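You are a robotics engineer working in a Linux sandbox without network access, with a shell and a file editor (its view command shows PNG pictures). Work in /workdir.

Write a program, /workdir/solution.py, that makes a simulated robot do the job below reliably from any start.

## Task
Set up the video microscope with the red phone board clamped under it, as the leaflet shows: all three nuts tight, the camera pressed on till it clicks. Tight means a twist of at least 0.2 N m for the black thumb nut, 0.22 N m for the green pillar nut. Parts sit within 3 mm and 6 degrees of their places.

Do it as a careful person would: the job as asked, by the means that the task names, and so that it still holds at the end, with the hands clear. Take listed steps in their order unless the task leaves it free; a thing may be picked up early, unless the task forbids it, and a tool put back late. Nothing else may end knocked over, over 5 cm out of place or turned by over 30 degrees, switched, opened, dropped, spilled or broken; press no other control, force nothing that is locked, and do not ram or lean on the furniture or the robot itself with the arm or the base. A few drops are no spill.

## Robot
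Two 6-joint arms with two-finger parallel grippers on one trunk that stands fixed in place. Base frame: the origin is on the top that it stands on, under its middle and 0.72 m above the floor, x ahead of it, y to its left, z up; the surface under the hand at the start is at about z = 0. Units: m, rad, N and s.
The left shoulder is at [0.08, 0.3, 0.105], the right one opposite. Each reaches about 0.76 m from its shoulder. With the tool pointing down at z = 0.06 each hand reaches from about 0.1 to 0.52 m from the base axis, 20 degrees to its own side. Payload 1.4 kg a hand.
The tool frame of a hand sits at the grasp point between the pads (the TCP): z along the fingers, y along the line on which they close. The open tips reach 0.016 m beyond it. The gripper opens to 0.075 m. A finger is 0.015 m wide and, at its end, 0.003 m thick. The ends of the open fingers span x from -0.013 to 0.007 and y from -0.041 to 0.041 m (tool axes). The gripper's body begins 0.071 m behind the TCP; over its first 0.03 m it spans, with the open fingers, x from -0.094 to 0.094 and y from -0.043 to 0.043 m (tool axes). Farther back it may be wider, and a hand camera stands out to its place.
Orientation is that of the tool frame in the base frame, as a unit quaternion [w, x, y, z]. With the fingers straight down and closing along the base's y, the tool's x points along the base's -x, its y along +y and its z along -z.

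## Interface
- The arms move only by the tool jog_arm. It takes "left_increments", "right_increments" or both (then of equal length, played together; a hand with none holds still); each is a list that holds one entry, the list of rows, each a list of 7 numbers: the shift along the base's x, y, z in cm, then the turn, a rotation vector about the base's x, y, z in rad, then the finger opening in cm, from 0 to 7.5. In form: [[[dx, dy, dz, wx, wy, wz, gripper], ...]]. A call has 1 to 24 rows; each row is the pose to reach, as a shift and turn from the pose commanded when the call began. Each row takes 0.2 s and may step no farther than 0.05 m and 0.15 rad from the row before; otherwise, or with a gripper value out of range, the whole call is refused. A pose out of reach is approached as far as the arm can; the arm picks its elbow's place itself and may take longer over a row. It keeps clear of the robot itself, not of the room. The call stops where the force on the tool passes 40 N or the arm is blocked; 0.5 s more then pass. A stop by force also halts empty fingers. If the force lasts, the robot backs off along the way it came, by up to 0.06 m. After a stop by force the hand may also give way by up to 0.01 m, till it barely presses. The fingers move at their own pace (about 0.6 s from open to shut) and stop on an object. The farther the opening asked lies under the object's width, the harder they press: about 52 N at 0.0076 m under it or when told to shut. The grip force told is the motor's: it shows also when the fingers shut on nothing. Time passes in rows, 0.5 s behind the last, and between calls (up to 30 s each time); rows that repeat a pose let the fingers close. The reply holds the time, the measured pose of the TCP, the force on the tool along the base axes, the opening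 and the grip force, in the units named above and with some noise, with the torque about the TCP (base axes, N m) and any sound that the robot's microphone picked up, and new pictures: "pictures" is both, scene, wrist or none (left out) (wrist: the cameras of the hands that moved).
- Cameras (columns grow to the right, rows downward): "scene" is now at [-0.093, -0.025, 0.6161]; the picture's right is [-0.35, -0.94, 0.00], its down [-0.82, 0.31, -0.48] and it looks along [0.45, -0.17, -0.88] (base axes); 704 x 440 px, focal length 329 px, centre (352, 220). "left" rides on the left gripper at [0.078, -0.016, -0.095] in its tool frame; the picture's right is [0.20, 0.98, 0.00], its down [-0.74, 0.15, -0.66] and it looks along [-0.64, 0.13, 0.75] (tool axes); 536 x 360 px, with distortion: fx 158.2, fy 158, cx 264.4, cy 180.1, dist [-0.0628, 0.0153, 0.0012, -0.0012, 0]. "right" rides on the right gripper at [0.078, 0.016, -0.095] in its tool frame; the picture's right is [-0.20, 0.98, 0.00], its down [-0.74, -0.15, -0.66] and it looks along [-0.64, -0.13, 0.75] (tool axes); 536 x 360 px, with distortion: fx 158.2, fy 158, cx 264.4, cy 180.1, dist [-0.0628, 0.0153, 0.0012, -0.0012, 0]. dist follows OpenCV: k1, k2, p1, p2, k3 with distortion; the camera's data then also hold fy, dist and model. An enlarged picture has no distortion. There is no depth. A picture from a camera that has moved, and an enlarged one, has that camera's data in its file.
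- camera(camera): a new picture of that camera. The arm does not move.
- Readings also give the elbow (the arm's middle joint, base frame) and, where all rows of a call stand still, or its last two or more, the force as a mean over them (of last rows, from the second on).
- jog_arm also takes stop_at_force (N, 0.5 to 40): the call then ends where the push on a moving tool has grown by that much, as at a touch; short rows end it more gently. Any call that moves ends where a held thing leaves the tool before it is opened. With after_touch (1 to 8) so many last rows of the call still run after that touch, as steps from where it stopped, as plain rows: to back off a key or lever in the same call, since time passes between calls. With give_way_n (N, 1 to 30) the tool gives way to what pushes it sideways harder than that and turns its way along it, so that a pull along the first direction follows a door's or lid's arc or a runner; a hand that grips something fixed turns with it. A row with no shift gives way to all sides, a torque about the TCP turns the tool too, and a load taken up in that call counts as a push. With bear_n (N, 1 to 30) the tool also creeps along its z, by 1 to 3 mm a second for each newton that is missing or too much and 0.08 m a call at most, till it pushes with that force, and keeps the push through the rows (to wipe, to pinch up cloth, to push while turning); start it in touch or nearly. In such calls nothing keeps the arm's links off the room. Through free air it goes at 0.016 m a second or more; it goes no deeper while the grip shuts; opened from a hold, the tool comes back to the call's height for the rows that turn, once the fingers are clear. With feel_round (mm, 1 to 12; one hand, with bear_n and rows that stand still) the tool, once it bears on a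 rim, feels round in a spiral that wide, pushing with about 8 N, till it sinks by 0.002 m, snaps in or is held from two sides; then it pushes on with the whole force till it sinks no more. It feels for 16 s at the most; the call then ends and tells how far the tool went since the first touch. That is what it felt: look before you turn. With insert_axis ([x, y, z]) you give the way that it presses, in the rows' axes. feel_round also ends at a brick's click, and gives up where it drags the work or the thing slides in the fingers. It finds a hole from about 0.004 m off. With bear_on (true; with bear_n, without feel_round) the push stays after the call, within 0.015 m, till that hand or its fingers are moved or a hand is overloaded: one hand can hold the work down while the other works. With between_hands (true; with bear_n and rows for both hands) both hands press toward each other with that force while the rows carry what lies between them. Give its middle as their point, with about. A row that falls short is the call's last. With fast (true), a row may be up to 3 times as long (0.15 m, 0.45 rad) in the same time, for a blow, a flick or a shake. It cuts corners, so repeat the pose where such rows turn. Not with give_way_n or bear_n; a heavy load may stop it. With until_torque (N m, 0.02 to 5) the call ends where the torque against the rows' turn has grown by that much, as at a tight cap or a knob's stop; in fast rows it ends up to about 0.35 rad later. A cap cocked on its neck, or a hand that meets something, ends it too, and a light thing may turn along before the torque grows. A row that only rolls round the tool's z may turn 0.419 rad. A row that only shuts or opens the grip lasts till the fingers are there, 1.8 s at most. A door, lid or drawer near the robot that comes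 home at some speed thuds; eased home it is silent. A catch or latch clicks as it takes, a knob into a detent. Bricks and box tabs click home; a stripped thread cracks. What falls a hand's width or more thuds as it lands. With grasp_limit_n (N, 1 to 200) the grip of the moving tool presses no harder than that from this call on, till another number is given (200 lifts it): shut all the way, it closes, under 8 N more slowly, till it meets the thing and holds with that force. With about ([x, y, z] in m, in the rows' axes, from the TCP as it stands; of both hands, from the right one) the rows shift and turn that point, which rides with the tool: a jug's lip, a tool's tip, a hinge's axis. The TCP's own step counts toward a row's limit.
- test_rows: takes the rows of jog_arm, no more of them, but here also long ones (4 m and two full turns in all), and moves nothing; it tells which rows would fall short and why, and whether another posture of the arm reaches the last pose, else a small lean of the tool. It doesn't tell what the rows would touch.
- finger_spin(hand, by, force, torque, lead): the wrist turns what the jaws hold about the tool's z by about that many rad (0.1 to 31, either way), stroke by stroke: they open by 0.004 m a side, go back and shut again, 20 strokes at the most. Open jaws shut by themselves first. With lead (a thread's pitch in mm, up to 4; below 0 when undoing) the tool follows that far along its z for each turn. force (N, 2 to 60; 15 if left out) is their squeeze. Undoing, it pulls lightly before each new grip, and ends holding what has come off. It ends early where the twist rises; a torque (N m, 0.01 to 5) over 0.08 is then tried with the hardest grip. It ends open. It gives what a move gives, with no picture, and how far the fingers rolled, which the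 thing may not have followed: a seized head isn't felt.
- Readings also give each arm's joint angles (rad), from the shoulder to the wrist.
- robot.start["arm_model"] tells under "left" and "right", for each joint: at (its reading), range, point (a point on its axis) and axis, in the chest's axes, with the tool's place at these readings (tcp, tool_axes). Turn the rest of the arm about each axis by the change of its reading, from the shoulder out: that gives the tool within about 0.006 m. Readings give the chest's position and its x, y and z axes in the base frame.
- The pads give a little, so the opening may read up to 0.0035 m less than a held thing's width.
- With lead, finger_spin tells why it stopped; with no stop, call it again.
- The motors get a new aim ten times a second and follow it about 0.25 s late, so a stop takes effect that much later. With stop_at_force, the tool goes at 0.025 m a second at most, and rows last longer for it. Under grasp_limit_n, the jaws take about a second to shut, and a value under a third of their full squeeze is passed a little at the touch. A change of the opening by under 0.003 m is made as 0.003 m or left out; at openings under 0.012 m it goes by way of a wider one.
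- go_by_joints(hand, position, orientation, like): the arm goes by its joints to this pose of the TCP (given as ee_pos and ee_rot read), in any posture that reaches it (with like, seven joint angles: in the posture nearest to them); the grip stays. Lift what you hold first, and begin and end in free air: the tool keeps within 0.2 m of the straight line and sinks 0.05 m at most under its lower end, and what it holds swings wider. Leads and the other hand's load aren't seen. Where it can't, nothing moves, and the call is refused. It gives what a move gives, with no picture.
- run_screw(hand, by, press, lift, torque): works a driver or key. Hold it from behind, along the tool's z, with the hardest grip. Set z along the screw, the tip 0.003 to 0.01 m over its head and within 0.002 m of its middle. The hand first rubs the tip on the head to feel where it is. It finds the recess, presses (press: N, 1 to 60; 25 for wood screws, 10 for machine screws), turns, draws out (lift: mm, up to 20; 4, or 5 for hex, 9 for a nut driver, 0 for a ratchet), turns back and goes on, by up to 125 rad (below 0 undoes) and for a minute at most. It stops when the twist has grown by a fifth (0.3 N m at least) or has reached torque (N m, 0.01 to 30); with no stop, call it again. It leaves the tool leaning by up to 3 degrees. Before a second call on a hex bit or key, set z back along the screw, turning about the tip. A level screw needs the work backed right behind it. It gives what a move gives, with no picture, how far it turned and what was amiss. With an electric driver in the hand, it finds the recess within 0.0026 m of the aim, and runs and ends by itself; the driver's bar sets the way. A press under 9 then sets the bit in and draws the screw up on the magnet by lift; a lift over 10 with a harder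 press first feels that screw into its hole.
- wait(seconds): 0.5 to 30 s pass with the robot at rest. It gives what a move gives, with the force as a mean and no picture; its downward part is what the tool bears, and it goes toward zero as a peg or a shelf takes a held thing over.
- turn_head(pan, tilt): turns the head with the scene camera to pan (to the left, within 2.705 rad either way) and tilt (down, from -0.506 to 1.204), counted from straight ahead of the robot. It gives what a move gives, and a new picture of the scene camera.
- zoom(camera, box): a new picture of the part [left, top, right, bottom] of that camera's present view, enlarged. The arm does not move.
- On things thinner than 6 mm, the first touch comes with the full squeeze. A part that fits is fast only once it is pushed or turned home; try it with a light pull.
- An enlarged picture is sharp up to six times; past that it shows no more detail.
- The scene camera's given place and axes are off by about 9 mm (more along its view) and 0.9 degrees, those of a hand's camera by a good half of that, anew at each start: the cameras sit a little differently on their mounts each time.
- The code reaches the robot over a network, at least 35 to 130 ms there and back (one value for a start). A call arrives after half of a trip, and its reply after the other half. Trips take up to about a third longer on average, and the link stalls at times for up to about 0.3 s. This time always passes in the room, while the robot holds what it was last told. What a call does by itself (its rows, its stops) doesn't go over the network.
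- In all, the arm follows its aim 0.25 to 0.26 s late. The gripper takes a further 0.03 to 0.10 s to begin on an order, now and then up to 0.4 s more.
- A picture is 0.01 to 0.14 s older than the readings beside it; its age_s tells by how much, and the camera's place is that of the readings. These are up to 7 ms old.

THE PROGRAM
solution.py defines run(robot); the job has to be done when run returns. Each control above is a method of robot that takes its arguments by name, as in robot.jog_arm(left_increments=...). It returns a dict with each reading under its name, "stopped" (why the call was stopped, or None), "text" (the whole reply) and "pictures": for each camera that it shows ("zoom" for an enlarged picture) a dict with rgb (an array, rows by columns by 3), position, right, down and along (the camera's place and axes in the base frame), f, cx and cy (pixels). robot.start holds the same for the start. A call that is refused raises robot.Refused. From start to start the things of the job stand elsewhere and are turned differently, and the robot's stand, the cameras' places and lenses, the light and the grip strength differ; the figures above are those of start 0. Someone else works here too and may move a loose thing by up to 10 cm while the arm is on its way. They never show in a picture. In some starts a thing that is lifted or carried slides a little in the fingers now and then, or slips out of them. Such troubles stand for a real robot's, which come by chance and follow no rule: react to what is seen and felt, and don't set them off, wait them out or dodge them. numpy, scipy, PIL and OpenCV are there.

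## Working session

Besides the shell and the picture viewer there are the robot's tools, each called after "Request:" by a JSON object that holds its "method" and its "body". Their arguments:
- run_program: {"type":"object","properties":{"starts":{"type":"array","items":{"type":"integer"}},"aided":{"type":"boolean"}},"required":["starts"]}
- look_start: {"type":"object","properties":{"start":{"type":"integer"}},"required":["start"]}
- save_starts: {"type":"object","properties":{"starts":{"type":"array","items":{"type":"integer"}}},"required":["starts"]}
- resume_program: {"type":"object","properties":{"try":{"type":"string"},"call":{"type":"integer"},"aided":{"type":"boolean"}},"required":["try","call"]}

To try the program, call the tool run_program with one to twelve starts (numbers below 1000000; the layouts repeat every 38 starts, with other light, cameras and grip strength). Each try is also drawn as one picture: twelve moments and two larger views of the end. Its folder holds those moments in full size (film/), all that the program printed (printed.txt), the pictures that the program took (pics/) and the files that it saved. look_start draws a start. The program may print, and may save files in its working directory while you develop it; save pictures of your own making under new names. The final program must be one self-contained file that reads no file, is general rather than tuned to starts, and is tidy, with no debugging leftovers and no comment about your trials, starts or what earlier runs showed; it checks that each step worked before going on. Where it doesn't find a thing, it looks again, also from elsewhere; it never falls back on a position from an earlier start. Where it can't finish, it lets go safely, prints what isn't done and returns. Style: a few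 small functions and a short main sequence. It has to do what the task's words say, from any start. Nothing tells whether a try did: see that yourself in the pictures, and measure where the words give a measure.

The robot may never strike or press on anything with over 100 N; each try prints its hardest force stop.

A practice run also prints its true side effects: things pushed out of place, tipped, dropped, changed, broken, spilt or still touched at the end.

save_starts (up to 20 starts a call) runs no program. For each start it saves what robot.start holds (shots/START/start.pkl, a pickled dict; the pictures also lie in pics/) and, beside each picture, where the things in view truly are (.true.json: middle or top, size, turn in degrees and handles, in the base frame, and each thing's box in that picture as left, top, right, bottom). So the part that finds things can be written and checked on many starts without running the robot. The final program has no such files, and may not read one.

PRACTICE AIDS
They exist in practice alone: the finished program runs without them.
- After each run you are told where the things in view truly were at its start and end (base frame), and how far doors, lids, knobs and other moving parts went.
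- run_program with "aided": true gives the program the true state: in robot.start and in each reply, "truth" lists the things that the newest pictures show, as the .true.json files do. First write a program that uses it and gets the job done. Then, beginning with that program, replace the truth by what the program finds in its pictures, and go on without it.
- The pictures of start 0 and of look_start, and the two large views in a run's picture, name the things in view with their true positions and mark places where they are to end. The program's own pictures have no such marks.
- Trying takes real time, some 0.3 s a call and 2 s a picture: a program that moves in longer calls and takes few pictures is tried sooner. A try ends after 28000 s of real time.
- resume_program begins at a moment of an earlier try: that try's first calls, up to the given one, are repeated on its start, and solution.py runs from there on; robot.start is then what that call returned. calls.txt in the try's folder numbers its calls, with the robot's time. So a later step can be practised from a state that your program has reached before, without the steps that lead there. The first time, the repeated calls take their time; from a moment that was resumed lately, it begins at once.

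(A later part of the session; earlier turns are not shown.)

```bash
cd /workdir; cat dev/src/20_vision.py dev/src/25_search.py dev/src/30_kin.py dev/src/40_belief.py
```

```text
# ---------------------------------------------------------------- fitting models to pictures

def told_pose(picture):
    """Where the robot says that the picture was taken from."""
    return pose(1000 * np.array(picture['position']), rot(rotvec(np.array([picture['right'], picture['down'], picture['along']]).T)))


class View:
    """An undistorted picture and the pose T of its camera."""

    def __init__(self, picture, T=None):
        self.f, self.centre = picture['f'], np.array([picture['cx'], picture['cy']]) - 0.5
        self.told = told_pose(picture)
        self.T = self.told if T is None else T
        self.rgb, self.size = picture['rgb'], np.array(picture['rgb'].shape[1::-1])

    def project(self, points):
        v = (points - self.T[:3, 3]) @ self.T[:3, :3]
        return self.f * v[..., :2] / np.maximum(v[..., 2:], 1e-3) + self.centre

    def rays(self, pixels):
        v = (np.asarray(pixels, float) - self.centre) / self.f
        return unit(np.concatenate([v, np.ones_like(v[..., :1])], -1)) @ self.T[:3, :3].T

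    def on_level(self, pixels, z):
        rays = self.rays(pixels)
        return self.T[:3, 3] + rays * (z - self.T[2, 3]) / np.minimum(rays[..., 2:], -1e-3)

    def scale(self, point):
        """Pixels per mm at that point."""
        return self.f / max((point - self.T[:3, 3]) @ self.T[:3, 2], 20.0)

    def inside(self, pixels, margin=3):
        return ((pixels > margin) & (pixels < self.size - 1 - margin)).all(-1)

    def colours(self, pixels, blur=0.7):
        """The blurred picture's colours at a table of pixels."""
        at = np.clip(pixels, 0, self.size - 1)
        lo, hi = np.maximum(at.min((0, 1)) - 3 * blur - 2, 0).astype(int), (at.max((0, 1)) + 3 * blur + 3).astype(int)
        crop = cv2.GaussianBlur(self.rgb[lo[1]:hi[1], lo[0]:hi[0]].astype(np.float32), (0, 0), blur)
        return cv2.remap(crop, (at - lo).astype(np.float32), None, cv2.INTER_LINEAR, borderMode=cv2.BORDER_REPLICATE)


class Edges:
    """Those edge points of a shape at pose T that the view should show, and the change of colour across each."""

    def __init__(self, view, shape, T, others=(), most=420):
        eye = apply(inv(T), view.T[:3, 3])
        sight = unit(shape.points - eye)
        front1, front2 = dots(sight, shape.n1) < 0, dots(sight, shape.n2) < 0
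        outline = front1 != front2
        shadowed = (shape.points[:, 2] < 0.2) & (T[2, 3] < 9.5) & (T[2, 2] > 0.9) & ~shape.metal      # the foot of what rests
        mirroring = dots(sight + 0.35 * shape.decal, shape.decal) > 0                                 # a decal seen from far aside
        rows = np.flatnonzero(~shadowed & ~mirroring & (outline | (front1 & (dots(shape.n1, shape.n2) < 0.85))))
        rows = rows[view.inside(view.project(apply(T, shape.points[rows])), 4)]
        seen = view.f * np.linalg.norm(np.cross(shape.along[rows], sight[rows]), axis=1) / np.linalg.norm(shape.points[rows] - eye, axis=1)
        reach = np.cumsum(shape.length[rows] * seen)
        rows = rows[np.diff(reach // max(3.0, reach.max(initial=0) / (2 * most)), prepend=0) > 0]
        both = shape.n1[rows] + shape.n2[rows]
        grazed = unit(np.cross(shape.along[rows], sight[rows]))
        grazed = np.where(outline[rows, None], grazed * np.sign(dots(grazed, both))[:, None], unit(both))
        rounding = shape.fillet[rows, None] * (grazed - both / (1 + dots(shape.n1[rows], shape.n2[rows]))[:, None])
        sharp = apply(T, shape.points[rows])
        pixels = view.project(sharp)
        tangent = unit(view.project(sharp + 0.1 * shape.along[rows] @ T[:3, :3].T) - pixels)
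        normal = tangent[:, ::-1] * (1, -1)
        rays = view.rays(np.concatenate([pixels, pixels + 1.6 * normal, pixels - 1.6 * normal]))
        depth, colour, owner = (a.reshape(3, len(rows), *a.shape[1:]) for a in cast([(shape, T), *others], view.T[:3, 3], rays))
        distance = np.linalg.norm(sharp - view.T[:3, 3], axis=1)
        hidden = (depth[0] < distance - 0.6) | ((owner[1:] > 0) & (depth[1:] < distance - 3)).any(0)
        change = colour[1] - colour[2]
        metal = (shape.metal & outline)[rows]
        plain = metal | (np.linalg.norm(change, axis=1) > 0.16 * colour[1:].mean((0, 2)) + 8)
        keep = ~hidden & plain & (owner[1:] == 0).any(0)
        self.view, self.rows, self.normal, self.change = view, rows[keep], normal[keep], change[keep]
        self.local, self.outward, self.metal = (shape.points[rows] + rounding)[keep], grazed[keep], metal[keep]

    def match(self, steps):
        """How far these steps of colour across the edges go the expected way; round what shines any way will do."""
        along = np.maximum(dots(steps, unit(self.change)[:, None]), 0)
        return np.where(self.metal[:, None], np.linalg.norm(steps, axis=2), along)

    def jacobian(self, T):
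        """Pixels of the points, and how they shift across their edges as T is moved and as the shape swells."""
        view, points = self.view, apply(T, self.local)
        v = (points - view.T[:3, 3]) @ view.T[:3, :3]
        slope = np.c_[self.normal, -dots(self.normal, v[:, :2]) / v[:, 2]] * view.f / v[:, 2:] @ view.T[:3, :3].T
        return view.project(points), np.c_[slope, np.cross(points - T[:3, 3], slope), dots(slope @ T[:3, :3], self.outward)]

    def response(self, pixels, half, blur):
        """How much the picture looks like the expected edge at pixels (points x places x 2); may exceed 1."""
        across = half * self.normal[:, None]
        a, b = self.view.colours(pixels + across, blur), self.view.colours(pixels - across, blur)
        return self.match(a - b) ** 2 / (np.linalg.norm(a - b, axis=2) + 1e-3) / (6 + 0.075 * (a + b).mean(2))

    def peaks(self, T, reach):
        """Offsets across each edge at which the picture has an edge like it, and their weights."""
        pixels, _ = self.jacobian(T)
        steps = np.arange(-reach, reach + 1.0)
        line = pixels[:, None] + steps[None, :, None] * self.normal[:, None]
        sideways = (self.normal[:, ::-1] * (1.5, -1.5))[:, None]
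        profile = sum(np.split(self.view.colours(np.concatenate([line - sideways, line, line + sideways])), 3)) / 3
        slope = profile[:, 2:] - profile[:, :-2]
        along = self.match(slope)
        left, mid, right = along[:, :-2], along[:, 1:-1], along[:, 2:]
        strength = mid ** 2 / (np.linalg.norm(slope[:, 1:-1], axis=2) + 1e-3) / (5 + 0.1 * profile[:, 2:-2].mean(2))
        weight = np.where((mid >= left) & (mid > right), strength ** 2 / (1 + strength ** 2), 0)
        offset = steps[2:-2] + np.clip((right - left) / (2 * (2 * mid - left - right) + 1e-6), -0.5, 0.5)
        best = np.argsort(-weight, axis=1)[:, :5]
        return pixels, np.take_along_axis(offset, best, 1), np.take_along_axis(weight, best, 1)


@dataclass
class Fit:
    T: np.ndarray
    score: float = 0.0                                      # share of the expected edges that were found
    count: int = 0                                          # edge points in sight
    middle: np.ndarray = None                               # where those lie
    info: np.ndarray = None                                 # inverse covariance from the picture
    pull: np.ndarray = None                                 # info times the move that the picture alone asks for


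def search_near(view, shape, T, cov, others):
    """The best pose on a grid over what cov allows round T, and the grid's step in pixels."""
    edges = Edges(view, shape, T, others, most=45)
    if len(edges.local) < 6:
        return T, 0.0
    root = np.linalg.cholesky(cov)
    _, sizes, ways = np.linalg.svd(edges.jacobian(T)[1][:, :6] @ root / math.sqrt(len(edges.local)), full_matrices=False)
    step = 2.5
    while np.prod(2 * np.round(3.2 * sizes / step) + 1) > 4000:
        step *= 1.2
    grid = np.meshgrid(*[np.arange(-n, n + 1) * step / max(size, 1e-6) for size in sizes for n in [round(3.2 * size / step)]])
    grid = np.stack(grid, -1).reshape(-1, 6)
    moves, points = grid @ ways @ root.T, apply(T, edges.local)[:, None]
    response = edges.response(view.project(points + moves[:, :3] + np.cross(moves[:, 3:], points - T[:3, 3])), 0.7 * step, round(step) / 2)
    best = np.argmax((response ** 2 / (1 + response ** 2)).mean(0) - 0.006 * dots(grid, grid))
    return moved(T, moves[best]), step


def refine(view, shape, T, prior, cov, others=(), reaches=(10, 5)):
    """Moves T till the shape's edges lie on those of the picture; prior and cov tell what was known before.

    The shape may swell or shrink a little, since blur and glare make things look larger or smaller.
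    """
    stiffness, swell = np.pad(np.linalg.inv(cov), (0, 1)), 0.0
    for reach in reaches:
        edges = Edges(view, shape, T, others)
        if len(edges.local) < 6:
            return Fit(T)
        (_, offset, weight), J, move = edges.peaks(T, reach + 2), edges.jacobian(T)[1], np.r_[np.zeros(6), swell]
        scale = view.scale(apply(T, edges.local.mean(0)))
        noise = (0.3 ** 2 + (0.08 * scale) ** 2) * max(1, len(J) / 25)
        firmness = np.r_[np.zeros(6), 1 / (0.2 ** 2 + (0.3 / scale) ** 2)]
        for sigma in np.geomspace(max(reach / 2.5, 1.2), 0.9, 7):
            miss = offset - (J @ move)[:, None]
            like = weight * np.exp(-0.5 * (miss / sigma) ** 2)
            share = like / (like.sum(1, keepdims=True) + 0.12) / (noise * sigma)
            info, pull = (J.T * share.sum(1)) @ J + np.diag(firmness), J.T @ (share * miss).sum(1) - firmness * move
            step = np.linalg.solve(info + stiffness, pull + stiffness @ (np.r_[gap(T, prior), 0] - move))
            move += step
        T, swell = moved(T, move[:6]), move[6]
    support = np.minimum((weight * np.exp(-0.5 * (miss / 1.3) ** 2)).max(1) / 0.6, 1)
    drop_swell = np.c_[np.eye(6), -info[:6, 6] / info[6, 6]]
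    return Fit(T, float(support.mean()), len(support), apply(T, edges.local.mean(0)), drop_swell @ info[:, :6], drop_swell @ (pull - info @ step))

def locate(view, shape, T, cov, others):
    """Fits the shape to the picture, wherever cov allows it to be round T."""
    start, step = search_near(view, shape, T, cov, others)
    return refine(view, shape, start, T, cov, others, (round(2 * step) + 2, 5))


# ---------------------------------------------------------------- finding things by colour and outline

def tones(rgb):
    """Colours as two ratios and a brightness, all logarithmic."""
    red, green, blue = np.moveaxis(np.log(np.asarray(rgb, np.float32) + 15), -1, 0)
    return np.stack([red - green, blue - green, np.maximum(np.maximum(red, green), blue)], -1)


def likeness(seen, expected):
    """How well tones agree, from 0 to 1; shade and shine change a colour's depth more than its hue."""
    d, depth = seen - expected, np.hypot(expected[..., 0], expected[..., 1])
    width = 0.085 + 0.07 * (expected[..., 2] < 4.35)
    deeper = dots(d[..., :2], unit(expected[..., :2])) ** 2
    hue = (dots(d[..., :2], d[..., :2]) - deeper) / (width + 0.17 * depth) ** 2
    return np.exp(-0.5 * (hue + deeper / (width + 0.36 * depth) ** 2 + (d[..., 2] / 0.5) ** 2))


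def is_mat(seen):
    d = seen - tones(TABLE_COLOUR)
    return (np.hypot(d[..., 0], d[..., 1]) < 0.075) & (d[..., 2] > -0.9) & (d[..., 2] < 0.4)


TABLE_GRID = np.array([(x, y, 0.0) for x in range(-60, 760, 20) for y in range(-900, 700, 20)])


class Survey:
    """A wide view of the table, and which of its pixels show the bare mat, the robot, or a thing already found."""

    def __init__(self, camera, view, robot_bodies):
        self.camera, self.view, self.bodies = camera, view, robot_bodies
        colours = self.lookup(view.rgb, view.project(TABLE_GRID[view.inside(view.project(TABLE_GRID))]))
        mat = TABLE_COLOUR
        for width in (0.09, 0.06, 0.04):
            alike = colours[np.hypot(*(tones(colours) - tones(mat))[:, :2].T) < width]
            mat = np.median(alike, axis=0) if len(alike) else mat
        self.rgb = cv2.transform(cv2.GaussianBlur(view.rgb, (0, 0), 1.0), np.diag(TABLE_COLOUR / mat))
        self.mat = np.concatenate([is_mat(tones(rows)) for rows in np.array_split(self.rgb, 12)])
        self.robot, self.covered = np.zeros_like(self.mat), np.zeros_like(self.mat)
        for shape, T in robot_bodies:
            for solid in shape.solids:
                self.robot |= self.outline(solid, T, 3)
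        _, labels, stats, _ = cv2.connectedComponentsWithStats(np.uint8(self.robot & ~self.mat))
        self.robot &= (stats[:, cv2.CC_STAT_AREA] > 0.02 * labels.size)[labels]          # a small patch beside a link is no part of it
        self.explained = self.robot & ~self.mat

    def outline(self, solid, T, margin):
        mask, corners = np.zeros(self.mat.shape, np.uint8), apply(T, solid.corners)
        corners = corners[(corners - self.view.T[:3, 3]) @ self.view.T[:3, 2] > 15]
        if len(corners):
            hull = cv2.convexHull(np.clip(self.view.project(corners), -20000, 20000).astype(np.int32))
            cv2.fillConvexPoly(mask, hull, 1)
            cv2.polylines(mask, [hull], True, 1, int(2 * margin * self.view.scale(corners.mean(0))) + 1)
        return mask > 0

    def explain(self, shape, T):
        for solid in shape.solids:
            mask = self.outline(solid, T, 4)
            self.covered |= mask
            self.explained[mask] |= likeness(tones(self.rgb[mask]), tones(0.85 * solid.colour)) > 0.1

    def lookup(self, image, pixels):
        at = np.clip(np.round(pixels).astype(int), 0, self.view.size - 1)
        return image[at[..., 1], at[..., 0]]

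    def blots(self, shape, height):
        """Places at that height of the patches that show neither the mat nor anything known, and how well their sizes suit the shape."""
        odd = cv2.morphologyEx(np.uint8(~(self.mat | self.covered | self.robot)), cv2.MORPH_OPEN, np.ones((5, 5)))
        _, _, stats, centres = cv2.connectedComponentsWithStats(odd)
        places = self.view.on_level(centres[1:], height)
        areas = stats[1:, cv2.CC_STAT_AREA] / np.array([self.view.scale(place) for place in places]) ** 2
        return places, np.exp(-np.log(areas / shape.radius ** 2 / 1.5) ** 2)

    def candidates(self, shape, lie, turns, most):
        """Places where the shape's colours fill the space over its footprint and the mat lies round it, the likeliest first."""
        middle, floor, cells = apply(lie, shape.middle), apply(lie, shape.corners)[:, 2].min(), int(1.3 * shape.radius / 3) + 4
        patch = np.stack(np.meshgrid(*[3.0 * np.arange(-cells, cells + 1)] * 2, [-3000]), -1).reshape(-1, 3)
        depth = cast([(shape, lie)], middle + 3000 * UP, unit(patch))[0].reshape(2 * cells + 1, -1)
        footprint = np.isfinite(depth)
        height = np.median(middle[2] - floor + 3000 - depth[footprint])
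        grid = np.stack(np.meshgrid(np.arange(-80, 800, 3.0), np.arange(-950, 750, 3.0), floor), -1)[:, :, 0]
        colours = {tuple(solid.colour) for solid in shape.solids if solid.radius > 0.3 * shape.radius} - {BRIGHT}
        like, mat, sighted = np.ones(grid.shape[:2], np.float32), np.zeros(grid.shape[:2], np.float32), False
        for share in (0.2, 0.5, 0.85) if height > 12 else (0.7,):
            pixels = self.view.project(grid + UP * share * height)
            seen, bare = tones(self.lookup(self.rgb, pixels)), self.lookup(self.mat, pixels)
            known = ~self.lookup(self.explained, pixels) & self.view.inside(pixels)
            alike = np.max([likeness(seen, tones(0.85 * np.array(colour))) for colour in colours], 0)
            like = np.where(known, np.minimum(like, ndimage.grey_closing(2 * alike * ~bare, 3)), like)
            mat, sighted = np.maximum(mat, np.where(known, bare, 0.4)), sighted | known
        away = 3 * ndimage.distance_transform_edt(~footprint) - 0.2 * height
        strength = np.zeros(like.shape)
        for turn in turns:
            inner, rim = (ndimage.rotate(mask / mask.sum(), -math.degrees(turn), reshape=False, order=1) for mask in (footprint, (away > 2) & (away < 11)))
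            filled, unseen = cv2.filter2D(like * sighted, -1, inner), cv2.filter2D(np.float32(~sighted), -1, inner)
            filled += np.minimum(0.4 * unseen, filled) - 0.7 * cv2.filter2D(like * sighted, -1, rim)
            strength = np.maximum(strength, filled * np.minimum(1.6 * cv2.filter2D(mat, -1, rim), 1))
        peaks = (strength == ndimage.maximum_filter(strength, int(shape.radius / 3) + 3)) & (strength > max(0.05, 0.3 * strength.max()))
        return grid[peaks][np.argsort(-strength[peaks])[:most]]

    def agreement(self, shape, T, shifts):
        """How much the picture looks like the shape at T, for each of these level shifts."""
        view, middle = self.view, apply(T, shape.middle)
        corners, rim = view.project(apply(T, shape.corners)), 5 * view.scale(middle)
        lo, hi = corners.min(0) - rim, corners.max(0) + rim
        step = math.sqrt(np.prod(hi - lo) / 400)
        pixels = np.stack(np.meshgrid(np.arange(lo[0], hi[0], step), np.arange(lo[1], hi[1], step)), -1)
        _, colour, owner = cast([(shape, T)], view.T[:3, 3], view.rays(pixels.reshape(-1, 2)))
        inside = (owner == 0).reshape(pixels.shape[:2])
        distance, nearest = ndimage.distance_transform_edt(~inside, return_indices=True)
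        used = distance <= max(rim / step, 1)
        expected, inside = tones(colour).reshape(*inside.shape, 3)[nearest[0], nearest[1]][used], inside[used]
        at = pixels[used] + (view.project(middle + shifts) - view.project(middle))[:, None]
        like = likeness(tones(self.lookup(self.rgb, at)), expected) * ~self.lookup(self.mat, at)
        like = np.where(self.lookup(self.explained, at) | ~view.inside(at, 0), 0.25, like)
        return like[:, inside].mean(1) - 0.7 * like[:, ~inside].mean(1)

    def find(self, thing, lie, others):
        """The best fit of a thing that lies so, turned any way, with its merit. What has fallen may lie aslant or on top of something."""
        shape, symmetry, aslant = thing.shape, thing.symmetry if lie[2, 2] > 0.7 else 1, 0.012 + 0.09 * thing.dropped
        reach = np.linspace(-1, 1, 9) * max(0.22 * shape.radius, 6)
        shifts = np.array([(x, y, 0) for x in reach for y in reach])
        turns = np.arange(0, 2 * PI / symmetry - 0.01, min(11 / shape.radius, 0.26))
        blots, suits = self.blots(shape, apply(lie, shape.middle)[2])
        guesses = []
        for place in (*self.candidates(shape, lie, turns, 5), *blots[np.argsort(-suits)[:min(3, (suits > 0.4).sum())]]):
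            for turn in turns:
                T = pose(R=rz(turn)) @ lie
                T[:2, 3] += (place - apply(T, shape.middle))[:2]
                agreement = self.agreement(shape, T, shifts)
                guesses.append((agreement.max(), pose(shifts[agreement.argmax()]) @ T))
        best, tried = (0.0, None), []
        for _, T in sorted(guesses, key=lambda guess: -guess[0]):
            if len(tried) < 6 and all(norm(gap(T, U) * (1, 1, 1, 0, 0, 30)) > 14 for U in tried):
                tried.append(T)
                T = pose(shifts[self.agreement(shape, T, shifts).argmax()]) @ T
                doubt = max(2.5, 0.04 * shape.radius)
                cov = spread((doubt, doubt, 2 + 6 * thing.dropped), (aslant, aslant, 0.07 if len(turns) > 1 else 0.001))
                fit = locate(self.view, shape, T, cov, others)
                merit = fit.score * self.agreement(shape, fit.T, np.zeros((1, 3)))[0] * (fit.count > 12)
                best = max(best, (merit, fit), key=lambda found: found[0])
        return best


# ---------------------------------------------------------------- kinematics

SIDE = {'left': 1, 'right': -1}
SHOULDER, UPPER_ARM, FOREARM, FOREARM_BEND, WRIST, HAND = 105.0, 264.0, 252.2, 0.2405, 74.0, np.array([44.0, 0.0, 166.3])
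Q_LOW = np.array([-2.58, -1.535, 0.035, -1.535, -1.535, -2.059])
Q_HIGH = np.array([2.58, 2.059, 3.054, 1.535, 1.535, 2.059])
LEVERAGE = np.repeat([1.0, 160.0], 3)             # weighs a turn of the tool against a shift


def links(q):
    """The shoulder, elbow, wrist and hand points, and the tool's pose, at these joint angles, as seen from the arm's foot."""
    R = rz(q[0])
    shoulder = SHOULDER * UP + 20 * R[:, 0]
    elbow = shoulder + UPPER_ARM * (R @ ry(q[1])[:, 2])
    wrist = elbow + FOREARM * (R @ ry(q[1] + q[2] - FOREARM_BEND)[:, 2])
    R = R @ ry(q[1] + q[2] + q[3])
    root = wrist + WRIST * R[:, 2]
    R = R @ rx(q[4]) @ rz(q[5])
    return shoulder, elbow, wrist, root, pose(root + R @ HAND, R)


def fk(q):
    return links(q)[4]


def ik(T):
    """Joint angles for that tool pose (limits are not checked), or None out of reach."""
    w = T[:3, 3] - T[:3, :3] @ HAND - SHOULDER * UP
    turn = math.atan2(w[1], w[0])
    M = rz(-turn) @ T[:3, :3]
    pitch = math.atan2(M[0, 2], M[2, 2]) % (2 * PI)
    out, up = math.hypot(w[0], w[1]) - 20 - WRIST * math.sin(pitch), w[2] - WRIST * math.cos(pitch)
    c = (out * out + up * up - UPPER_ARM ** 2 - FOREARM ** 2) / (2 * UPPER_ARM * FOREARM)
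    if abs(c) > 1:
        return None
    bend = math.acos(c)
    lean = math.atan2(out, up) - math.atan2(FOREARM * math.sin(bend), UPPER_ARM + FOREARM * c)
    bend += FOREARM_BEND
    return np.array([turn, lean, bend, pitch - lean - bend, -math.asin(np.clip(M[1, 2], -1, 1)), math.atan2(M[1, 0], M[1, 1])])


def jacobian(q):
    """The tool's move (shift, turn) for each joint's turn."""
    shoulder, elbow, wrist, root, T = links(q)
    R = rz(q[0])
    axes = np.array([UP, R[:, 1], R[:, 1], R[:, 1], R @ ry(q[1] + q[2] + q[3])[:, 0], T[:3, 2]])
    points = np.array([shoulder - 20 * R[:, 0], shoulder, elbow, wrist, root, root])
    return np.c_[np.cross(axes, T[:3, 3] - points), axes].T


def joint_steps(a, b, step, turn):
    """Joint angles from a to b, close enough that the tool goes and turns no farther than that between two."""
    speeds = [jacobian(a + (b - a) * share) @ (b - a) for share in (0, 0.25, 0.5, 0.75, 1)]
    count = max(max(norm(v[:3]) / step, norm(v[3:]) / turn, np.abs(b - a).max() / 0.2) for v in speeds)
    return list(np.linspace(a, b, int(count) + 2))


def joint_moves(q, moves, damping):
    """Turns of the joints that move the tool about so, without the large ones that a stretched arm would need."""
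    J = jacobian(q) * LEVERAGE[:, None]
    return moves * LEVERAGE @ J @ np.linalg.inv(J.T @ J + damping ** 2 * np.eye(6))


# ---------------------------------------------------------------- what is known, and how well

def lever(r):
    """Turns a rigid move about one point into the same move about a point r farther on."""
    return np.block([[np.eye(3), np.cross(r, np.eye(3))], [np.zeros((3, 3)), np.eye(3)]])


def both(R):
    return np.kron(np.eye(2), R)


def spread(shift, turn):
    """The covariance of a move with those errors, each one number or three."""
    return np.diag(np.r_[np.broadcast_to(shift, 3), np.broadcast_to(turn, 3)] ** 2)


class Belief:
    """A Kalman filter over the errors of the joint readings, of the cameras' mounts and of all things' poses."""
    SIZE = 6 * 32

    def __init__(self):
        self.P, self.owners, self.used = np.zeros((self.SIZE, self.SIZE)), [], 0

    def claim(self, owner, cov):
        slot = slice(self.used, self.used + len(cov))
        self.P[slot, slot], self.used = cov, slot.stop
        self.owners.append(owner)
        return slot

    def observe(self, H, info, pull):
        """Takes in a measurement of H x, given as its information and that times its deviation."""
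        gain = self.P @ H.T @ np.linalg.inv(np.eye(len(H)) + info @ H @ self.P @ H.T)
        change = gain @ pull
        self.P = self.P - gain @ info @ H @ self.P
        self.P = (self.P + self.P.T) / 2
        for owner in self.owners:
            owner.nudge(change[owner.slot])

    def fade(self, slot, kept, cov):
        """Keeps only that share of what is known in the slot, and adds new doubt."""
        self.P[slot] *= np.reshape(kept, (-1, 1))
        self.P[:, slot] *= kept
        self.P[slot, slot] += cov


class Frame:
    """An uncertain pose that rides on a parent frame (None: the base)."""

    def __init__(self, belief, parent, local, cov):
        self.belief, self.parent, self.local, self.slot = belief, parent, local, belief.claim(self, cov)

    @property
    def T(self):
        return self.local if self.parent is None else self.parent.T @ self.local

    def nudge(self, change):
        self.local = moved(self.local, change)

    def slope(self, other=None):
        """How its pose moves with each of the filter's unknowns, in the base frame or as seen from another."""
        H = np.zeros((6, Belief.SIZE))
        H[:, self.slot] = np.eye(6) if self.parent is None else both(self.parent.T[:3, :3])
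        for frame, sign in ((self.parent, 1), (other, -1)):
            if frame is not None:
                H += sign * lever(self.T[:3, 3] - frame.T[:3, 3]) @ frame.slope()
        return H

    def doubt(self, other=None):
        H = self.slope(other)
        return H @ self.belief.P @ H.T

    def loosen(self, cov):
        self.belief.fade(self.slot, 1.0, cov)

    def put(self, parent, T, cov):
        """Forgets where it was."""
        self.parent, self.local = parent, T if parent is None else inv(parent.T) @ T
        self.belief.fade(self.slot, 0.0, cov)

    def attach(self, parent):
        """From now on it rides on that frame."""
        back, A = np.eye(4) if parent is None else inv(parent.T), np.eye(Belief.SIZE)
        A[self.slot] = both(back[:3, :3]) @ self.slope(parent)
        self.belief.P = A @ self.belief.P @ A.T
        self.parent, self.local = parent, back @ self.T
```

```bash
cd /workdir; cat dev/src/50_arm.py
```

```text
# ---------------------------------------------------------------- arms and cameras

# How far the joints may be from their readings: for good, in one posture, and after one move.
JOINT_ERROR = np.array([[15, 15, 18, 35, 35, 50], [4, 4, 5, 7, 7, 7], [1.8, 0.6, 0.6, 1, 1.5, 2]]) / 1000
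SWAY = np.diag((3 * JOINT_ERROR[1]) ** 2)                              # and now and then, as after a touch
PARKED = np.array([0.0, -0.7, 1.55, 0.6, 0.0, 0.0])
STIFFNESS = np.array([80, 80, 80, 10, 10, 10]) * 1000.0                # of the joints, in N mm per rad
SHAKE = 0.011, -0.009, 0.007, -0.005, 0.0035, -0.002, 0, 0
MOST_SAG, WIDE_OPEN, FULL_SQUEEZE = 12.0, 75.0, 200


class Stopped(Trouble):
    """A move ended before its last row."""


class Arm:
    """One arm. Its poses and joint angles are true ones, as far as they are known, not those that it reads."""

    def __init__(self, robot, belief, hand):
        self.robot, self.belief, self.hand = robot, belief, hand
        self.errors, self.slot = np.zeros(18), belief.claim(self, np.diag(JOINT_ERROR.ravel() ** 2))
        self.foot = pose((60, 300 * SIDE[hand], 0))
        self.mount = Frame(belief, None, self.foot, spread(3.5, (0.012, 0.012, 0)))
        self.other, self.held, self.held_width, self.clicked = None, None, 0.0, False
        self.read(robot.start)
        self.aim, self.sag, self.opening = self.reading, np.zeros(6), WIDE_OPEN
        self.camera = Camera(robot, belief, hand, self, spread(4.5, 0.006))

    def read(self, reply):
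        j, mirror = reply[self.hand + '_joint angles'], -SIDE[self.hand]
        q = np.array([mirror * j[0], j[1], j[3], j[4], mirror * (j[5] - PI / 2), mirror * j[6]])
        J, miss = jacobian(q)[:3], 1000 * np.array(reply[self.hand + '_ee_pos']) - (self.foot @ fk(q))[:3, 3]
        self.reading = q + J.T @ np.linalg.solve(J @ J.T + np.eye(3) * 200 ** 2, miss)
        self.width = 1000 * reply[self.hand + '_width']
        self.clicked |= any(line.startswith('heard') and ('snap' in line or 'click' in line) for line in reply.get('text', '').split('\n'))

    def tool(self, q):
        return self.mount.T @ fk(q)

    def joints(self, T):
        return ik(inv(self.mount.T) @ T)

    @property
    def offset(self):
        return self.errors.reshape(3, 6).sum(0)

    @property
    def q(self):
        return self.reading + self.offset

    @property
    def T(self):
        return self.tool(self.q)

    @property
    def target(self):
        """Where the joints would come to rest if nothing held them back."""
        return self.aim + self.offset - self.sag

    @property
    def aimed(self):
        return self.tool(self.target)

    def nudge(self, change):
        self.errors = self.errors + change

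    def slope(self):
        H = lever(self.T[:3, 3] - self.mount.T[:3, 3]) @ self.mount.slope()
        H[:, self.slot] = np.tile(jacobian(self.q), 3)
        return H

    def loosen(self, cov):
        self.belief.fade(slice(self.slot.start + 6, self.slot.start + 12), 1.0, cov)

    def leeway(self, q):
        """How far the joints are from their ends."""
        return min((q - self.offset - Q_LOW).min(), (Q_HIGH - q + self.offset).min())

    def nimble(self, q):
        """Whether the arm is well away from its ends, from full stretch, and from having its hand over its own foot."""
        return self.leeway(q) > 0.015 and q[2] > 0.44 and links(q)[3] @ rz(q[0])[:, 0] > 45

    def solve(self, T, margin=0.02):
        q = self.joints(T)
        return q if q is not None and self.leeway(q) > margin and q[2] > 0.45 else None

    def eased(self, T, point):
        """The pose T, leant a little about that point if the wrist does not bend far enough for it."""
        q = self.joints(T)
        excess = 0 if q is None else q[3] - self.offset[3] - Q_HIGH[3] + 0.03
        for lean in np.arange(0.02, 0.17, 0.02) if 0 < excess < 0.3 else ():
            leant = pose(point, rot(-lean * rz(q[0])[:, 1])) @ pose(-point) @ T
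            if self.solve(leant, 0.03) is not None:
                return leant
        return T

    def take(self, reply):
        """Takes in the readings after a move; the arm that holds still creeps, too."""
        for arm in (self, self.other):
            before = arm.reading
            arm.read(reply)
            move = gap(fk(before), fk(arm.reading))
            kept = np.repeat([1, math.exp(-(norm(move[:3]) / 250) ** 2 - (norm(move[3:]) / 0.7) ** 2), 0], 6)
            arm.errors *= kept
            arm.belief.fade(arm.slot, kept, np.diag(JOINT_ERROR.ravel() ** 2 * (1 - kept ** 2)))

    def send(self, path, **options):
        """Runs through these joint angles, one row each."""
        while path:
            aims, begin = [q - self.offset + self.sag for q in path[:24]], fk(self.aim)
            lead = joint_steps(self.aim, aims[0], 46.0, 0.142)[1:-1]
            aims, path = (lead + aims)[:24], path[24 - len(lead):]
            rows = [[*map(float, gap(begin, fk(q)) * (0.1, 0.1, 0.1, 1, 1, 1)), self.opening / 10] for q in aims]
            try:
                reply = self.robot.jog_arm(**{self.hand + '_increments': [rows]}, **options)
            except self.robot.Refused as refusal:
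                raise Trouble(f'a move was refused: {refusal}') from refusal
            self.take(reply)
            self.aim = aims[-1]
            stop = reply['stopped'] or 'out of reach' in reply['text'] and 'a pose was out of reach'
            if stop:
                self.aim = self.reading
                self.take(self.robot.wait(seconds=1.0))
            if self.held and not self.opening and self.width < self.held_width - 5:
                lost, self.held = self.held, None
                lost.lose()
                raise Trouble(f'the {lost.name} slipped out of the fingers')
            if stop or 'leant on' in reply['text']:
                raise Stopped(stop or 'the arm touched something')

    def along(self, T, step=25.0, turn=0.1, start=None):
        """Joint angles on the straight line to T."""
        start = self.aimed if start is None else start
        way = gap(start, T)
        count = int(max(norm(way[:3]) / step, norm(way[3:]) / turn)) + 1
        path = [self.solve(moved(start, way * (k + 1) / count), -0.01) for k in range(count)]
        if any(q is None for q in path):
            raise Trouble('a pose is out of reach')
        return path

    def line(self, T, step=25.0, **options):
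        self.send(self.along(T, step), **options)

    def swing(self, *stops):
        """Goes straight in joint angles from each stop to the next, slowing down at each."""
        self.sag = np.zeros(6)
        path = [self.target]
        for stop in stops:
            steps = joint_steps(path[-1], stop, 32.0, 0.13)
            path += [(3 * steps[0] + steps[1]) / 4, *steps[1:-1], (steps[-2] + 3 * stop) / 4, stop]
        self.send(path[1:])

    def glide(self, T):
        """Goes to T and ends with a dying shake, which keeps friction from leaving an error and moves the tool as little as can be."""
        path = self.along(T, 12.0)
        J = jacobian(path[-1])[:3] * np.array([[1], [1], [2]])
        signs = min(product((1, -1), (1.3,), (1.3, -1.3), *[(1, -1)] * 3), key=lambda s: norm(J @ s))
        self.send(path + [path[-1] + size * np.array(signs) for size in SHAKE])

    def settle(self, T, within):
        """Goes to T through free air, and allows from then on for the sag that shows there. Gives how far off it ends."""
        for _ in range(3):
            self.glide(T)
            miss = gap(self.T, T)
            if max(norm(miss[:3] / within), norm(miss[3:]) / (0.01 * np.max(within))) < 1:
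                break
            self.sag = self.sag + 0.85 * joint_moves(self.q, miss, 35.0)
            self.sag *= MOST_SAG / max(norm(jacobian(self.q) @ self.sag * LEVERAGE), MOST_SAG)
        return norm(miss[:3])

    def pushing(self, T, point, force):
        """The joint angles to aim at, for the tool to stand at T and push that point straight down with that force."""
        q = self.along(T, start=T)[0]
        return q - force * (lever(point - T[:3, 3]) @ jacobian(q))[2] / STIFFNESS

    def relax(self):
        """Stops pushing."""
        self.line(self.T, 6.0)

    def grip(self, opening, squeeze=FULL_SQUEEZE):
        self.opening, self.sag = opening, np.zeros(6)
        with suppress(Stopped):
            self.send([self.target] * (3 if squeeze == FULL_SQUEEZE else 8), grasp_limit_n=squeeze)

    def bodies(self, q):
        """The arm at those joint angles, as shapes with their poses; the fingers come first, the foot last."""
        shoulder, elbow, _, root, T = links(q)
        frames = [T, T] + [pose(point, rz(q[0]) @ ry(q[1:k].sum())) for point, k in ((root, 4), (elbow, 3), (shoulder, 2))]
        shapes = fingers(round(self.width), 1.5), PALM, WRIST_MOTOR, FORE_LINK, UPPER_LINK
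        return [*zip(shapes, self.mount.T @ frames), (FOOT, self.foot)]

    def spine(self, q):
        """Points along the upper arm, the forearm and the hand at those joint angles."""
        shoulder, elbow, wrist, root, T = links(q)
        return apply(self.foot, np.r_[np.linspace(shoulder, elbow, 5)[:-1], np.linspace(elbow, wrist, 4), np.linspace(root, T[:3, 3], 4)])

    def balls(self, q, opening):
        """Balls that fill the arm at those joint angles, eight for its forearm and wrist first."""
        _, elbow, wrist, root, T = links(q)
        hand, motor = hand_balls(round(opening), -16 * SIDE[self.hand]), pose(root, rz(q[0]) @ ry(q[1:4].sum()))
        centres = np.r_[np.linspace(elbow, wrist, 6), apply(motor, [(-69, 0, -2), (-64, 0, -20)]), apply(T, hand[:, :3])]
        return np.c_[apply(self.mount.T, centres), np.r_[np.linspace(55, 42, 6), 34, 34, hand[:, 3]]]


class Camera(Frame):
    def __init__(self, robot, belief, name, parent, cov):
        self.robot, self.name, self.lens = robot, name, robot.start['pictures'][name]
        super().__init__(belief, parent, inv(parent.T) @ told_pose(self.lens), cov)
        self.size = np.array(self.lens['rgb'].shape[1::-1])

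    def pixels(self, points):
        """Where the points lie in its whole picture."""
        v = apply(inv(self.T), points)
        v = np.clip(v[:, :2] / np.maximum(v[:, 2:], 1.0), -2, 2)
        k1, k2 = self.lens['dist'][:2] if 'dist' in self.lens else (0, 0)
        r2 = dots(v, v)[:, None]
        return v * (1 + k1 * r2 + k2 * r2 ** 2) * self.lens['f'] + (self.lens['cx'], self.lens['cy'])

    def recall(self, view):
        view.T = self.T

    def face(self, points):
        """Whether any of the points lie in its picture."""
        return (np.abs(self.pixels(points) / self.size - 0.5) < 0.47).all(1).any()

    def enlarge(self, corner, size):
        box = [int(round(v)) for v in (*corner, *(corner + size))]
        return self.robot.zoom(camera=self.name, box=box)['pictures']['zoom']

    def zoom(self, points, margin=8.0):
        """An enlarged picture of the points."""
        pixels = np.clip(self.pixels(points), 0, self.size)
        lo, hi = pixels.min(0), pixels.max(0)
        margin *= self.lens['f'] / norm(np.mean(points, 0) - self.T[:3, 3])
        size = self.size * np.clip(((hi - lo + 2 * margin) / self.size).max(), 1 / 6, 0.8)
        return View(self.enlarge(np.clip((lo + hi - size) / 2, 0, self.size - size), size), self.T)


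class Head(Camera):
    """The scene camera; it rides on the pose that the robot tells for it."""

    def __init__(self, robot, belief):
        self.told = told_pose(robot.start['pictures']['scene'])
        super().__init__(robot, belief, 'scene', Frame(belief, None, self.told, spread(0, 0)), spread(8.0, 0.012))

    def turn(self, pan, tilt=1.0):
        picture = self.robot.turn_head(pan=pan, tilt=tilt)['pictures']['scene']
        self.parent.local = self.told = told_pose(picture)
        self.loosen(spread(0.2, 0.0005))
        return picture

    def mosaic(self, pan, points, times=3):
        """The whole view at that pan, pieced together from enlarged pictures where the points lie."""
        whole = self.turn(pan)
        rgb = cv2.resize(np.ascontiguousarray(whole['rgb']), None, fx=times, fy=times)
        whole = dict(whole, rgb=rgb, **{key: whole[key] * times for key in ('f', 'cx', 'cy')})
        pixels, tile = self.pixels(points), self.size / times
        for cell in np.unique(pixels[((pixels > 0) & (pixels < self.size)).all(1)] // tile, axis=0):
            part = self.enlarge(np.clip(cell * tile - 2, 0, self.size - tile - 4), tile + 4)
            k, (x, y), (width, height) = whole['f'] / part['f'], (cell * self.size).astype(int), self.size
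            M = np.c_[np.eye(2) * k, [whole[c] - 0.5 - k * (part[c] - 0.5) - at for c, at in (('cx', x), ('cy', y))]]
            piece, plain = cv2.warpAffine(part['rgb'], M, (width, height), borderMode=cv2.BORDER_REPLICATE), rgb[y:y + height, x:x + width]
            plain[:] = np.minimum(piece * (plain.mean((0, 1)) / piece.mean((0, 1))), 255)
        return View(whole, self.T)

    def recall(self, view):
        """Takes the head to stand as it did for that view."""
        self.parent.local = view.told
        view.T = self.T

    def face(self, points):
        """Turns to the points, unless they are well in view."""
        self.parent.local, point = self.told, points.mean(0)
        if np.abs(self.pixels(point[None])[0] / self.size - 0.5).max() > 0.33:
            way = point - self.T[:3, 3]
            self.turn(math.atan2(way[1], way[0]), float(np.clip(math.atan2(-way[2], norm(way[:2])), 0.6, 1.15)))
        return True
```

```bash
cd /workdir; cat dev/src/60_bench.py
```

```text
# ---------------------------------------------------------------- the bench: things, looking and finding a way

ROUND = 24                                        # the symmetry given to round things
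ON_TABLE = spread((25, 25, 0.1), (0.001, 0.001, 0.2))
MODEL_ERROR = spread(0.12, 0.003)
GIRTH = np.repeat([74.0, 97.5], [8, 4])           # the robot keeps its arms apart as if their spines were this thick


class Thing(Frame):
    """Something with a shape. It lies at height rest till it is moved, and looks the same after each 1/symmetry turn."""

    def __init__(self, belief, name, shape, symmetry=1, rest=0.0):
        super().__init__(belief, None, pose(), spread(0, 0))
        self.name, self.shape, self.symmetry, self.rest = name, shape, symmetry, rest
        self.found = self.mapped = self.dropped = self.seated = False

    @property
    def middle(self):
        return apply(self.T, self.shape.middle)

    @property
    def corners(self):
        return apply(self.T, self.shape.corners)

    @property
    def upright(self):
        return self.T[2, 2] > 0.7

    def lose(self):
        self.attach(None)
        self.found, self.dropped, self.rest = False, True, 0.0

    def turns(self):
        return [pose(R=rz(2 * PI * k / self.symmetry)) for k in range(self.symmetry)]

    def lies(self):
        """The ways in which it may lie on the table: upright or, if it is round or square and has fallen, on its side."""
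        lies = [pose((0, 0, self.rest)), pose((0, 0, self.shape.hi[0]), ry(PI / 2))]
        return lies if self.dropped and self.symmetry >= 4 and self.shape.hi[2] > 10 else lies[:1]


class Clutter:
    """How far points are from whatever else stands about: all that could lie behind pixels which don't show bare mat."""
    CELL, CORNER, COUNT = 10.0, np.array([-400.0, -1100.0, 0.0]), (140, 220, 72)

    def __init__(self, surveys):
        floor = np.stack(np.meshgrid(*map(np.arange, self.COUNT[:2]), 0, indexing='ij'), -1)[:, :, 0] * self.CELL + self.CORNER
        free, mat = np.zeros((*floor.shape[:2], 30), bool), np.zeros(floor.shape[:2], bool)
        for survey in surveys:
            survey.camera.recall(survey.view)
            bare = cv2.morphologyEx(survey.mat.astype(np.uint8), cv2.MORPH_OPEN, np.ones((7, 7))) > 0
            clear = cv2.morphologyEx((bare | survey.covered).astype(np.uint8), cv2.MORPH_CLOSE, np.ones((5, 5))) > 0
            for level in reversed(range(free.shape[2])):
                pixels = survey.view.project(floor + UP * level * self.CELL)
                inside = survey.view.inside(pixels)
                free[..., level] |= inside & (survey.lookup(clear, pixels) | survey.lookup(survey.robot, pixels) & (floor[..., 0] < 150))
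            mat |= inside & survey.lookup(bare, pixels)
        labels, _ = ndimage.label(ndimage.binary_opening(mat))
        rows = np.argwhere(labels == np.bincount(labels[labels > 0]).argmax())
        table = cv2.fillConvexPoly(np.zeros(mat.shape, np.uint8), cv2.convexHull(np.r_[rows, rows * (0, 1)][:, ::-1].astype(np.int32)), 1)
        height = np.where(free.any(2), np.minimum((free.argmax(2) + 1) // 2, 8), self.COUNT[2])
        height[floor[..., 0] < 20] = 0
        self.set_heights(ndimage.median_filter(np.where(table, height, self.COUNT[2]), 2))

    def set_heights(self, height):
        self.height, self.room = height, np.full(self.COUNT, np.inf, np.float32)
        for level in np.unique(height[height > 0]):
            aside, above = ndimage.distance_transform_edt(height < level), np.maximum(np.arange(self.COUNT[2]) - level + 1, 0)
            self.room = np.minimum(self.room, self.CELL * np.hypot(aside[..., None], above, dtype=np.float32))

    def distance(self, points):
        return ndimage.map_coordinates(self.room, ((points - self.CORNER) / self.CELL).T, order=1, mode='nearest')


class Bench:
    def __init__(self, robot):
        self.robot, self.belief = robot, Belief()
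        self.arms = [Arm(robot, self.belief, hand) for hand in SIDE]
        self.arms[1].other, self.arms[0].other = self.arms
        self.head = Head(robot, self.belief)
        self.plan = None
        self.things, self.surveys, self.clutter, self.chance = [], [], None, np.random.default_rng(0)
        self.jaws, self.stand = Thing(self.belief, 'fingers', None), self.add(Thing(self.belief, 'stand', STAND))

    def add(self, thing):
        self.things.append(thing)
        return thing

    @property
    def parts(self):
        return [thing for thing in self.things if isinstance(thing, Part)]

    def scene(self, *without):
        return [(thing.shape, thing.T) for thing in self.things if thing.found and thing not in without]

    def robot_bodies(self):
        return [body for arm in self.arms for body in arm.bodies(arm.q)] + [MAST]

    def see(self, view, camera, thing, slack=None, least=0.45, others=None):
        """Fits the thing to the view and learns from that; tells whether it is there.

        slack tells which frames may have slipped, and how far; it is emptied when the view shows that they have.
        """
        view.T = camera.T
        if others is None:
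            arm = camera.parent
            others = self.scene(thing) + (self.robot_bodies() if camera is self.head else arm.bodies(arm.q)[:1] + arm.other.bodies(arm.other.q))
        doubt = thing.doubt(camera) + MODEL_ERROR
        fit = locate(view, thing.shape, thing.T, doubt, others)
        if slack:
            known, enough = self.belief.P.copy(), max(0.5 * fit.count, 35 + 0.6 * thing.shape.radius)
            for frame, cov in slack.items():
                frame.loosen(cov)
            wide = thing.doubt(camera) + MODEL_ERROR
            if fit.score < 0.85:
                far = locate(view, thing.shape, thing.T, wide, others)
                fit = far if far.score > max(fit.score + 0.15, 0.6) and far.count > enough else fit
            surprise = gap(thing.T, fit.T)
            if fit.score < 0.6 or fit.count <= enough or surprise @ (np.linalg.inv(doubt) - np.linalg.inv(wide)) @ surprise < 14:
                self.belief.P = known
            else:
                slack.clear()
        return fit.count >= 12 and fit.score >= least and self.learn(camera, thing, fit)

    def learn(self, camera, thing, fit):
        """Takes in a fit, allowing for a model that is a little off, most of all in the distance that its size tells."""
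        carry, sight = lever(fit.T[:3, 3] - fit.middle), np.r_[fit.middle - camera.T[:3, 3], 0, 0, 0] * 0.2 / thing.shape.radius
        soften = np.linalg.inv(np.eye(6) + fit.info @ (carry @ MODEL_ERROR @ carry.T + np.outer(sight, sight)))
        self.belief.observe(thing.slope(camera), soften @ fit.info, soften @ (fit.pull + fit.info @ gap(thing.T, fit.T)))
        return True

    def look(self, camera, things, slack=None, points=None):
        """Takes one picture of the things and gives those that it shows. The slack goes for the first and the last."""
        points = np.concatenate([thing.corners for thing in things]) if points is None else points
        if not camera.face(points):
            return []
        view = camera.zoom(points, 16.0 if slack else 8.0)
        return [thing for thing in things if self.see(view, camera, thing, slack if thing in (things[0], things[-1]) else None)]

    def look_round(self, arm, things, slack, points=None):
        """Looks from both hands and from the head. If one of them finds a slip, those before it look again."""
        cameras, shown = [arm.camera, arm.other.camera, self.head], []
        for k, camera in enumerate(cameras):
            unused = bool(slack)
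            shown += self.look(camera, things, slack, points)
            if unused and not slack:
                cameras += cameras[:k]
        return shown

    def clearance(self, arm, path, opening, load=None, without=(), beside=(PARKED,)):
        """The least room round the arm, and round a load (points in the tool frame), at each of these joint angles.

        beside lists the joint angles that the other arm takes meanwhile.
        """
        balls = np.array([arm.balls(q, opening) for q in path])
        if load is not None:
            balls = np.concatenate([balls, [np.c_[apply(arm.tool(q), load), np.zeros(len(load))] for q in path]], 1)
        radius = balls[..., 3] + np.minimum(0.3 * balls[..., 3], 5)
        room = np.minimum(balls[..., 2] + 6, self.clutter.distance(balls[..., :3].reshape(-1, 3)).reshape(radius.shape) + 6) - radius
        own = [(FOOT_ZONE, arm.foot), (FOOT, arm.foot), MAST]
        others = [(FOOT_ZONE, arm.other.foot), (COLUMN_ZONE, arm.other.foot), *(body for q in beside for body in arm.other.bodies(q))]
        for bodies, extra in ((self.scene(*without), 0), (own, 4), (others, 7)):
            for shape, T in bodies:
                local = apply(inv(T), balls[..., :3])
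                near = ((local > shape.lo - radius[..., None] - 40) & (local < shape.hi + radius[..., None] + 40)).all(-1)
                room[near] = np.minimum(room[near], shape.distance(local[near]) - radius[near] - extra)
        for k, q in enumerate(path):
            upper = apply(inv(arm.mount.T @ pose(links(q)[0], rz(q[0]) @ ry(q[1]))), balls[k, 8:, :3])
            room[k, 8:] = np.minimum(room[k, 8:], UPPER_LINK.distance(upper) - radius[k, 8:] - 6)
        apart = cdist(np.concatenate([arm.spine(q) for q in path]), np.concatenate([arm.other.spine(q) for q in beside]))
        apart = apart - np.tile(GIRTH, len(path))[:, None] - np.tile(GIRTH, len(beside))
        return np.minimum(room.min(1), 2 * apart.reshape(len(path), -1).min(1)).clip(max=40)

    def travel(self, arm, q, opening=None):
        """Takes the arm to those joint angles, with the other one out of the way. The fingers only move in free air."""
        self.park(arm.other)
        if opening not in (None, arm.opening):
            self.swing(arm, Route(self, arm, arm.target).climb(arm.target)[-1])
            arm.grip(opening)
        self.swing(arm, q)

    def park(self, arm):
        if np.abs(arm.q - PARKED).max() > 0.15:
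            self.swing(arm, PARKED)

    def swing(self, arm, q):
        for _ in range(3):
            try:
                return arm.swing(*Route(self, arm, q).find())
            except Stopped as stop:
                print(f'The {arm.hand} arm was held up: {stop}')
        raise Trouble(f'the {arm.hand} arm does not get through')


class Route:
    """The search for a way along which an arm, with what it holds, can swing to a goal."""

    def __init__(self, bench, arm, goal):
        self.bench, self.arm, self.ends = bench, arm, [arm.target, goal]
        self.load = None if arm.held is None else apply(arm.held.local, arm.held.shape.sketch)
        self.chance, self.checked, self.ample = bench.chance, {}, 22
        self.tight = self.room(self.ends) - 2

    def room(self, path):
        arm = self.arm
        room = self.bench.clearance(arm, path, arm.width if arm.held else max(arm.width, arm.opening), self.load, [arm.held], [arm.other.q])
        return np.where([arm.nimble(q) for q in path], room, np.minimum(room, 0))

    def tips(self, path):
        return np.array([self.arm.tool(q)[:3, 3] for q in path])

    def free(self, path):
        """Where there is room enough; near its ends the way may be as tight as they are."""
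        away = np.linalg.norm(self.tips(path)[:, None] - self.tips(self.ends), axis=2)
        return self.room(path) > np.minimum((self.tight + self.ample / 150 * away).min(1), self.ample)

    def climb(self, q):
        """Short steps from q toward ever more room."""
        steps = []
        for _ in range(10):
            tries = q + joint_moves(q, unit(self.chance.normal(size=(40, 6)) + (0, 0, 1, 0, 0, 0)) * 22 / LEVERAGE, 30.0)
            room = self.room(tries)
            q = tries[room.argmax()]
            steps.append(q)
            if room.max() > 34:
                break
        return steps

    def shortest(self, nodes):
        """The shortest chain of nodes from the first to the second with all its links free, or None."""
        spots = np.c_[np.array(nodes) * (60, 60, 60, 60, 60, 40), self.tips(nodes)]
        cost = np.linalg.norm(spots[:, None] - spots, axis=2) ** 1.05 + 40
        while True:
            for (a, b), free in self.checked.items():
                cost[a, b] = cost[b, a] = cost[a, b] if free else np.inf
            before, chain = dijkstra(cost, indices=1, return_predecessors=True)[1], [0]
            if before[0] < 0 or len(self.checked) > 900:
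                return None
            while chain[-1] != 1:
                chain.append(before[chain[-1]])
            for link in zip(chain, chain[1:]):
                if link not in self.checked:
                    self.checked[link] = self.free(joint_steps(nodes[link[0]], nodes[link[1]], 12.0, 0.1)).all()
                if not self.checked[link]:
                    break
            else:
                return [nodes[k] for k in chain[1:]]

    def find(self):
        nodes = list(self.ends)
        for attempt, self.ample in enumerate((22, 22, 22, 15, 15, 10, 10)):
            stops, self.checked = [], {link: free for link, free in self.checked.items() if free or attempt not in (3, 5)}
            for end in self.ends:
                steps = self.climb(end)
                tucked = np.r_[steps[-1][0], -0.45, 1.2, 1.2, 0, steps[-1][5]]
                stops += steps + [steps[-1] + share * (tucked - steps[-1]) - (0, rise, 0, 0, 0, 0) + self.chance.normal(0, 0.1 * attempt, 6)
                                  for share in (0, 0.2, 0.45, 0.9) for rise in (0, 0.15, 0.35) if share or rise]
            nodes += [q for q, free in zip(stops, self.free(stops)) if free]
            way = self.shortest(nodes)
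            if way:
                return way
        raise Trouble('there is no clear way for the arm')
```

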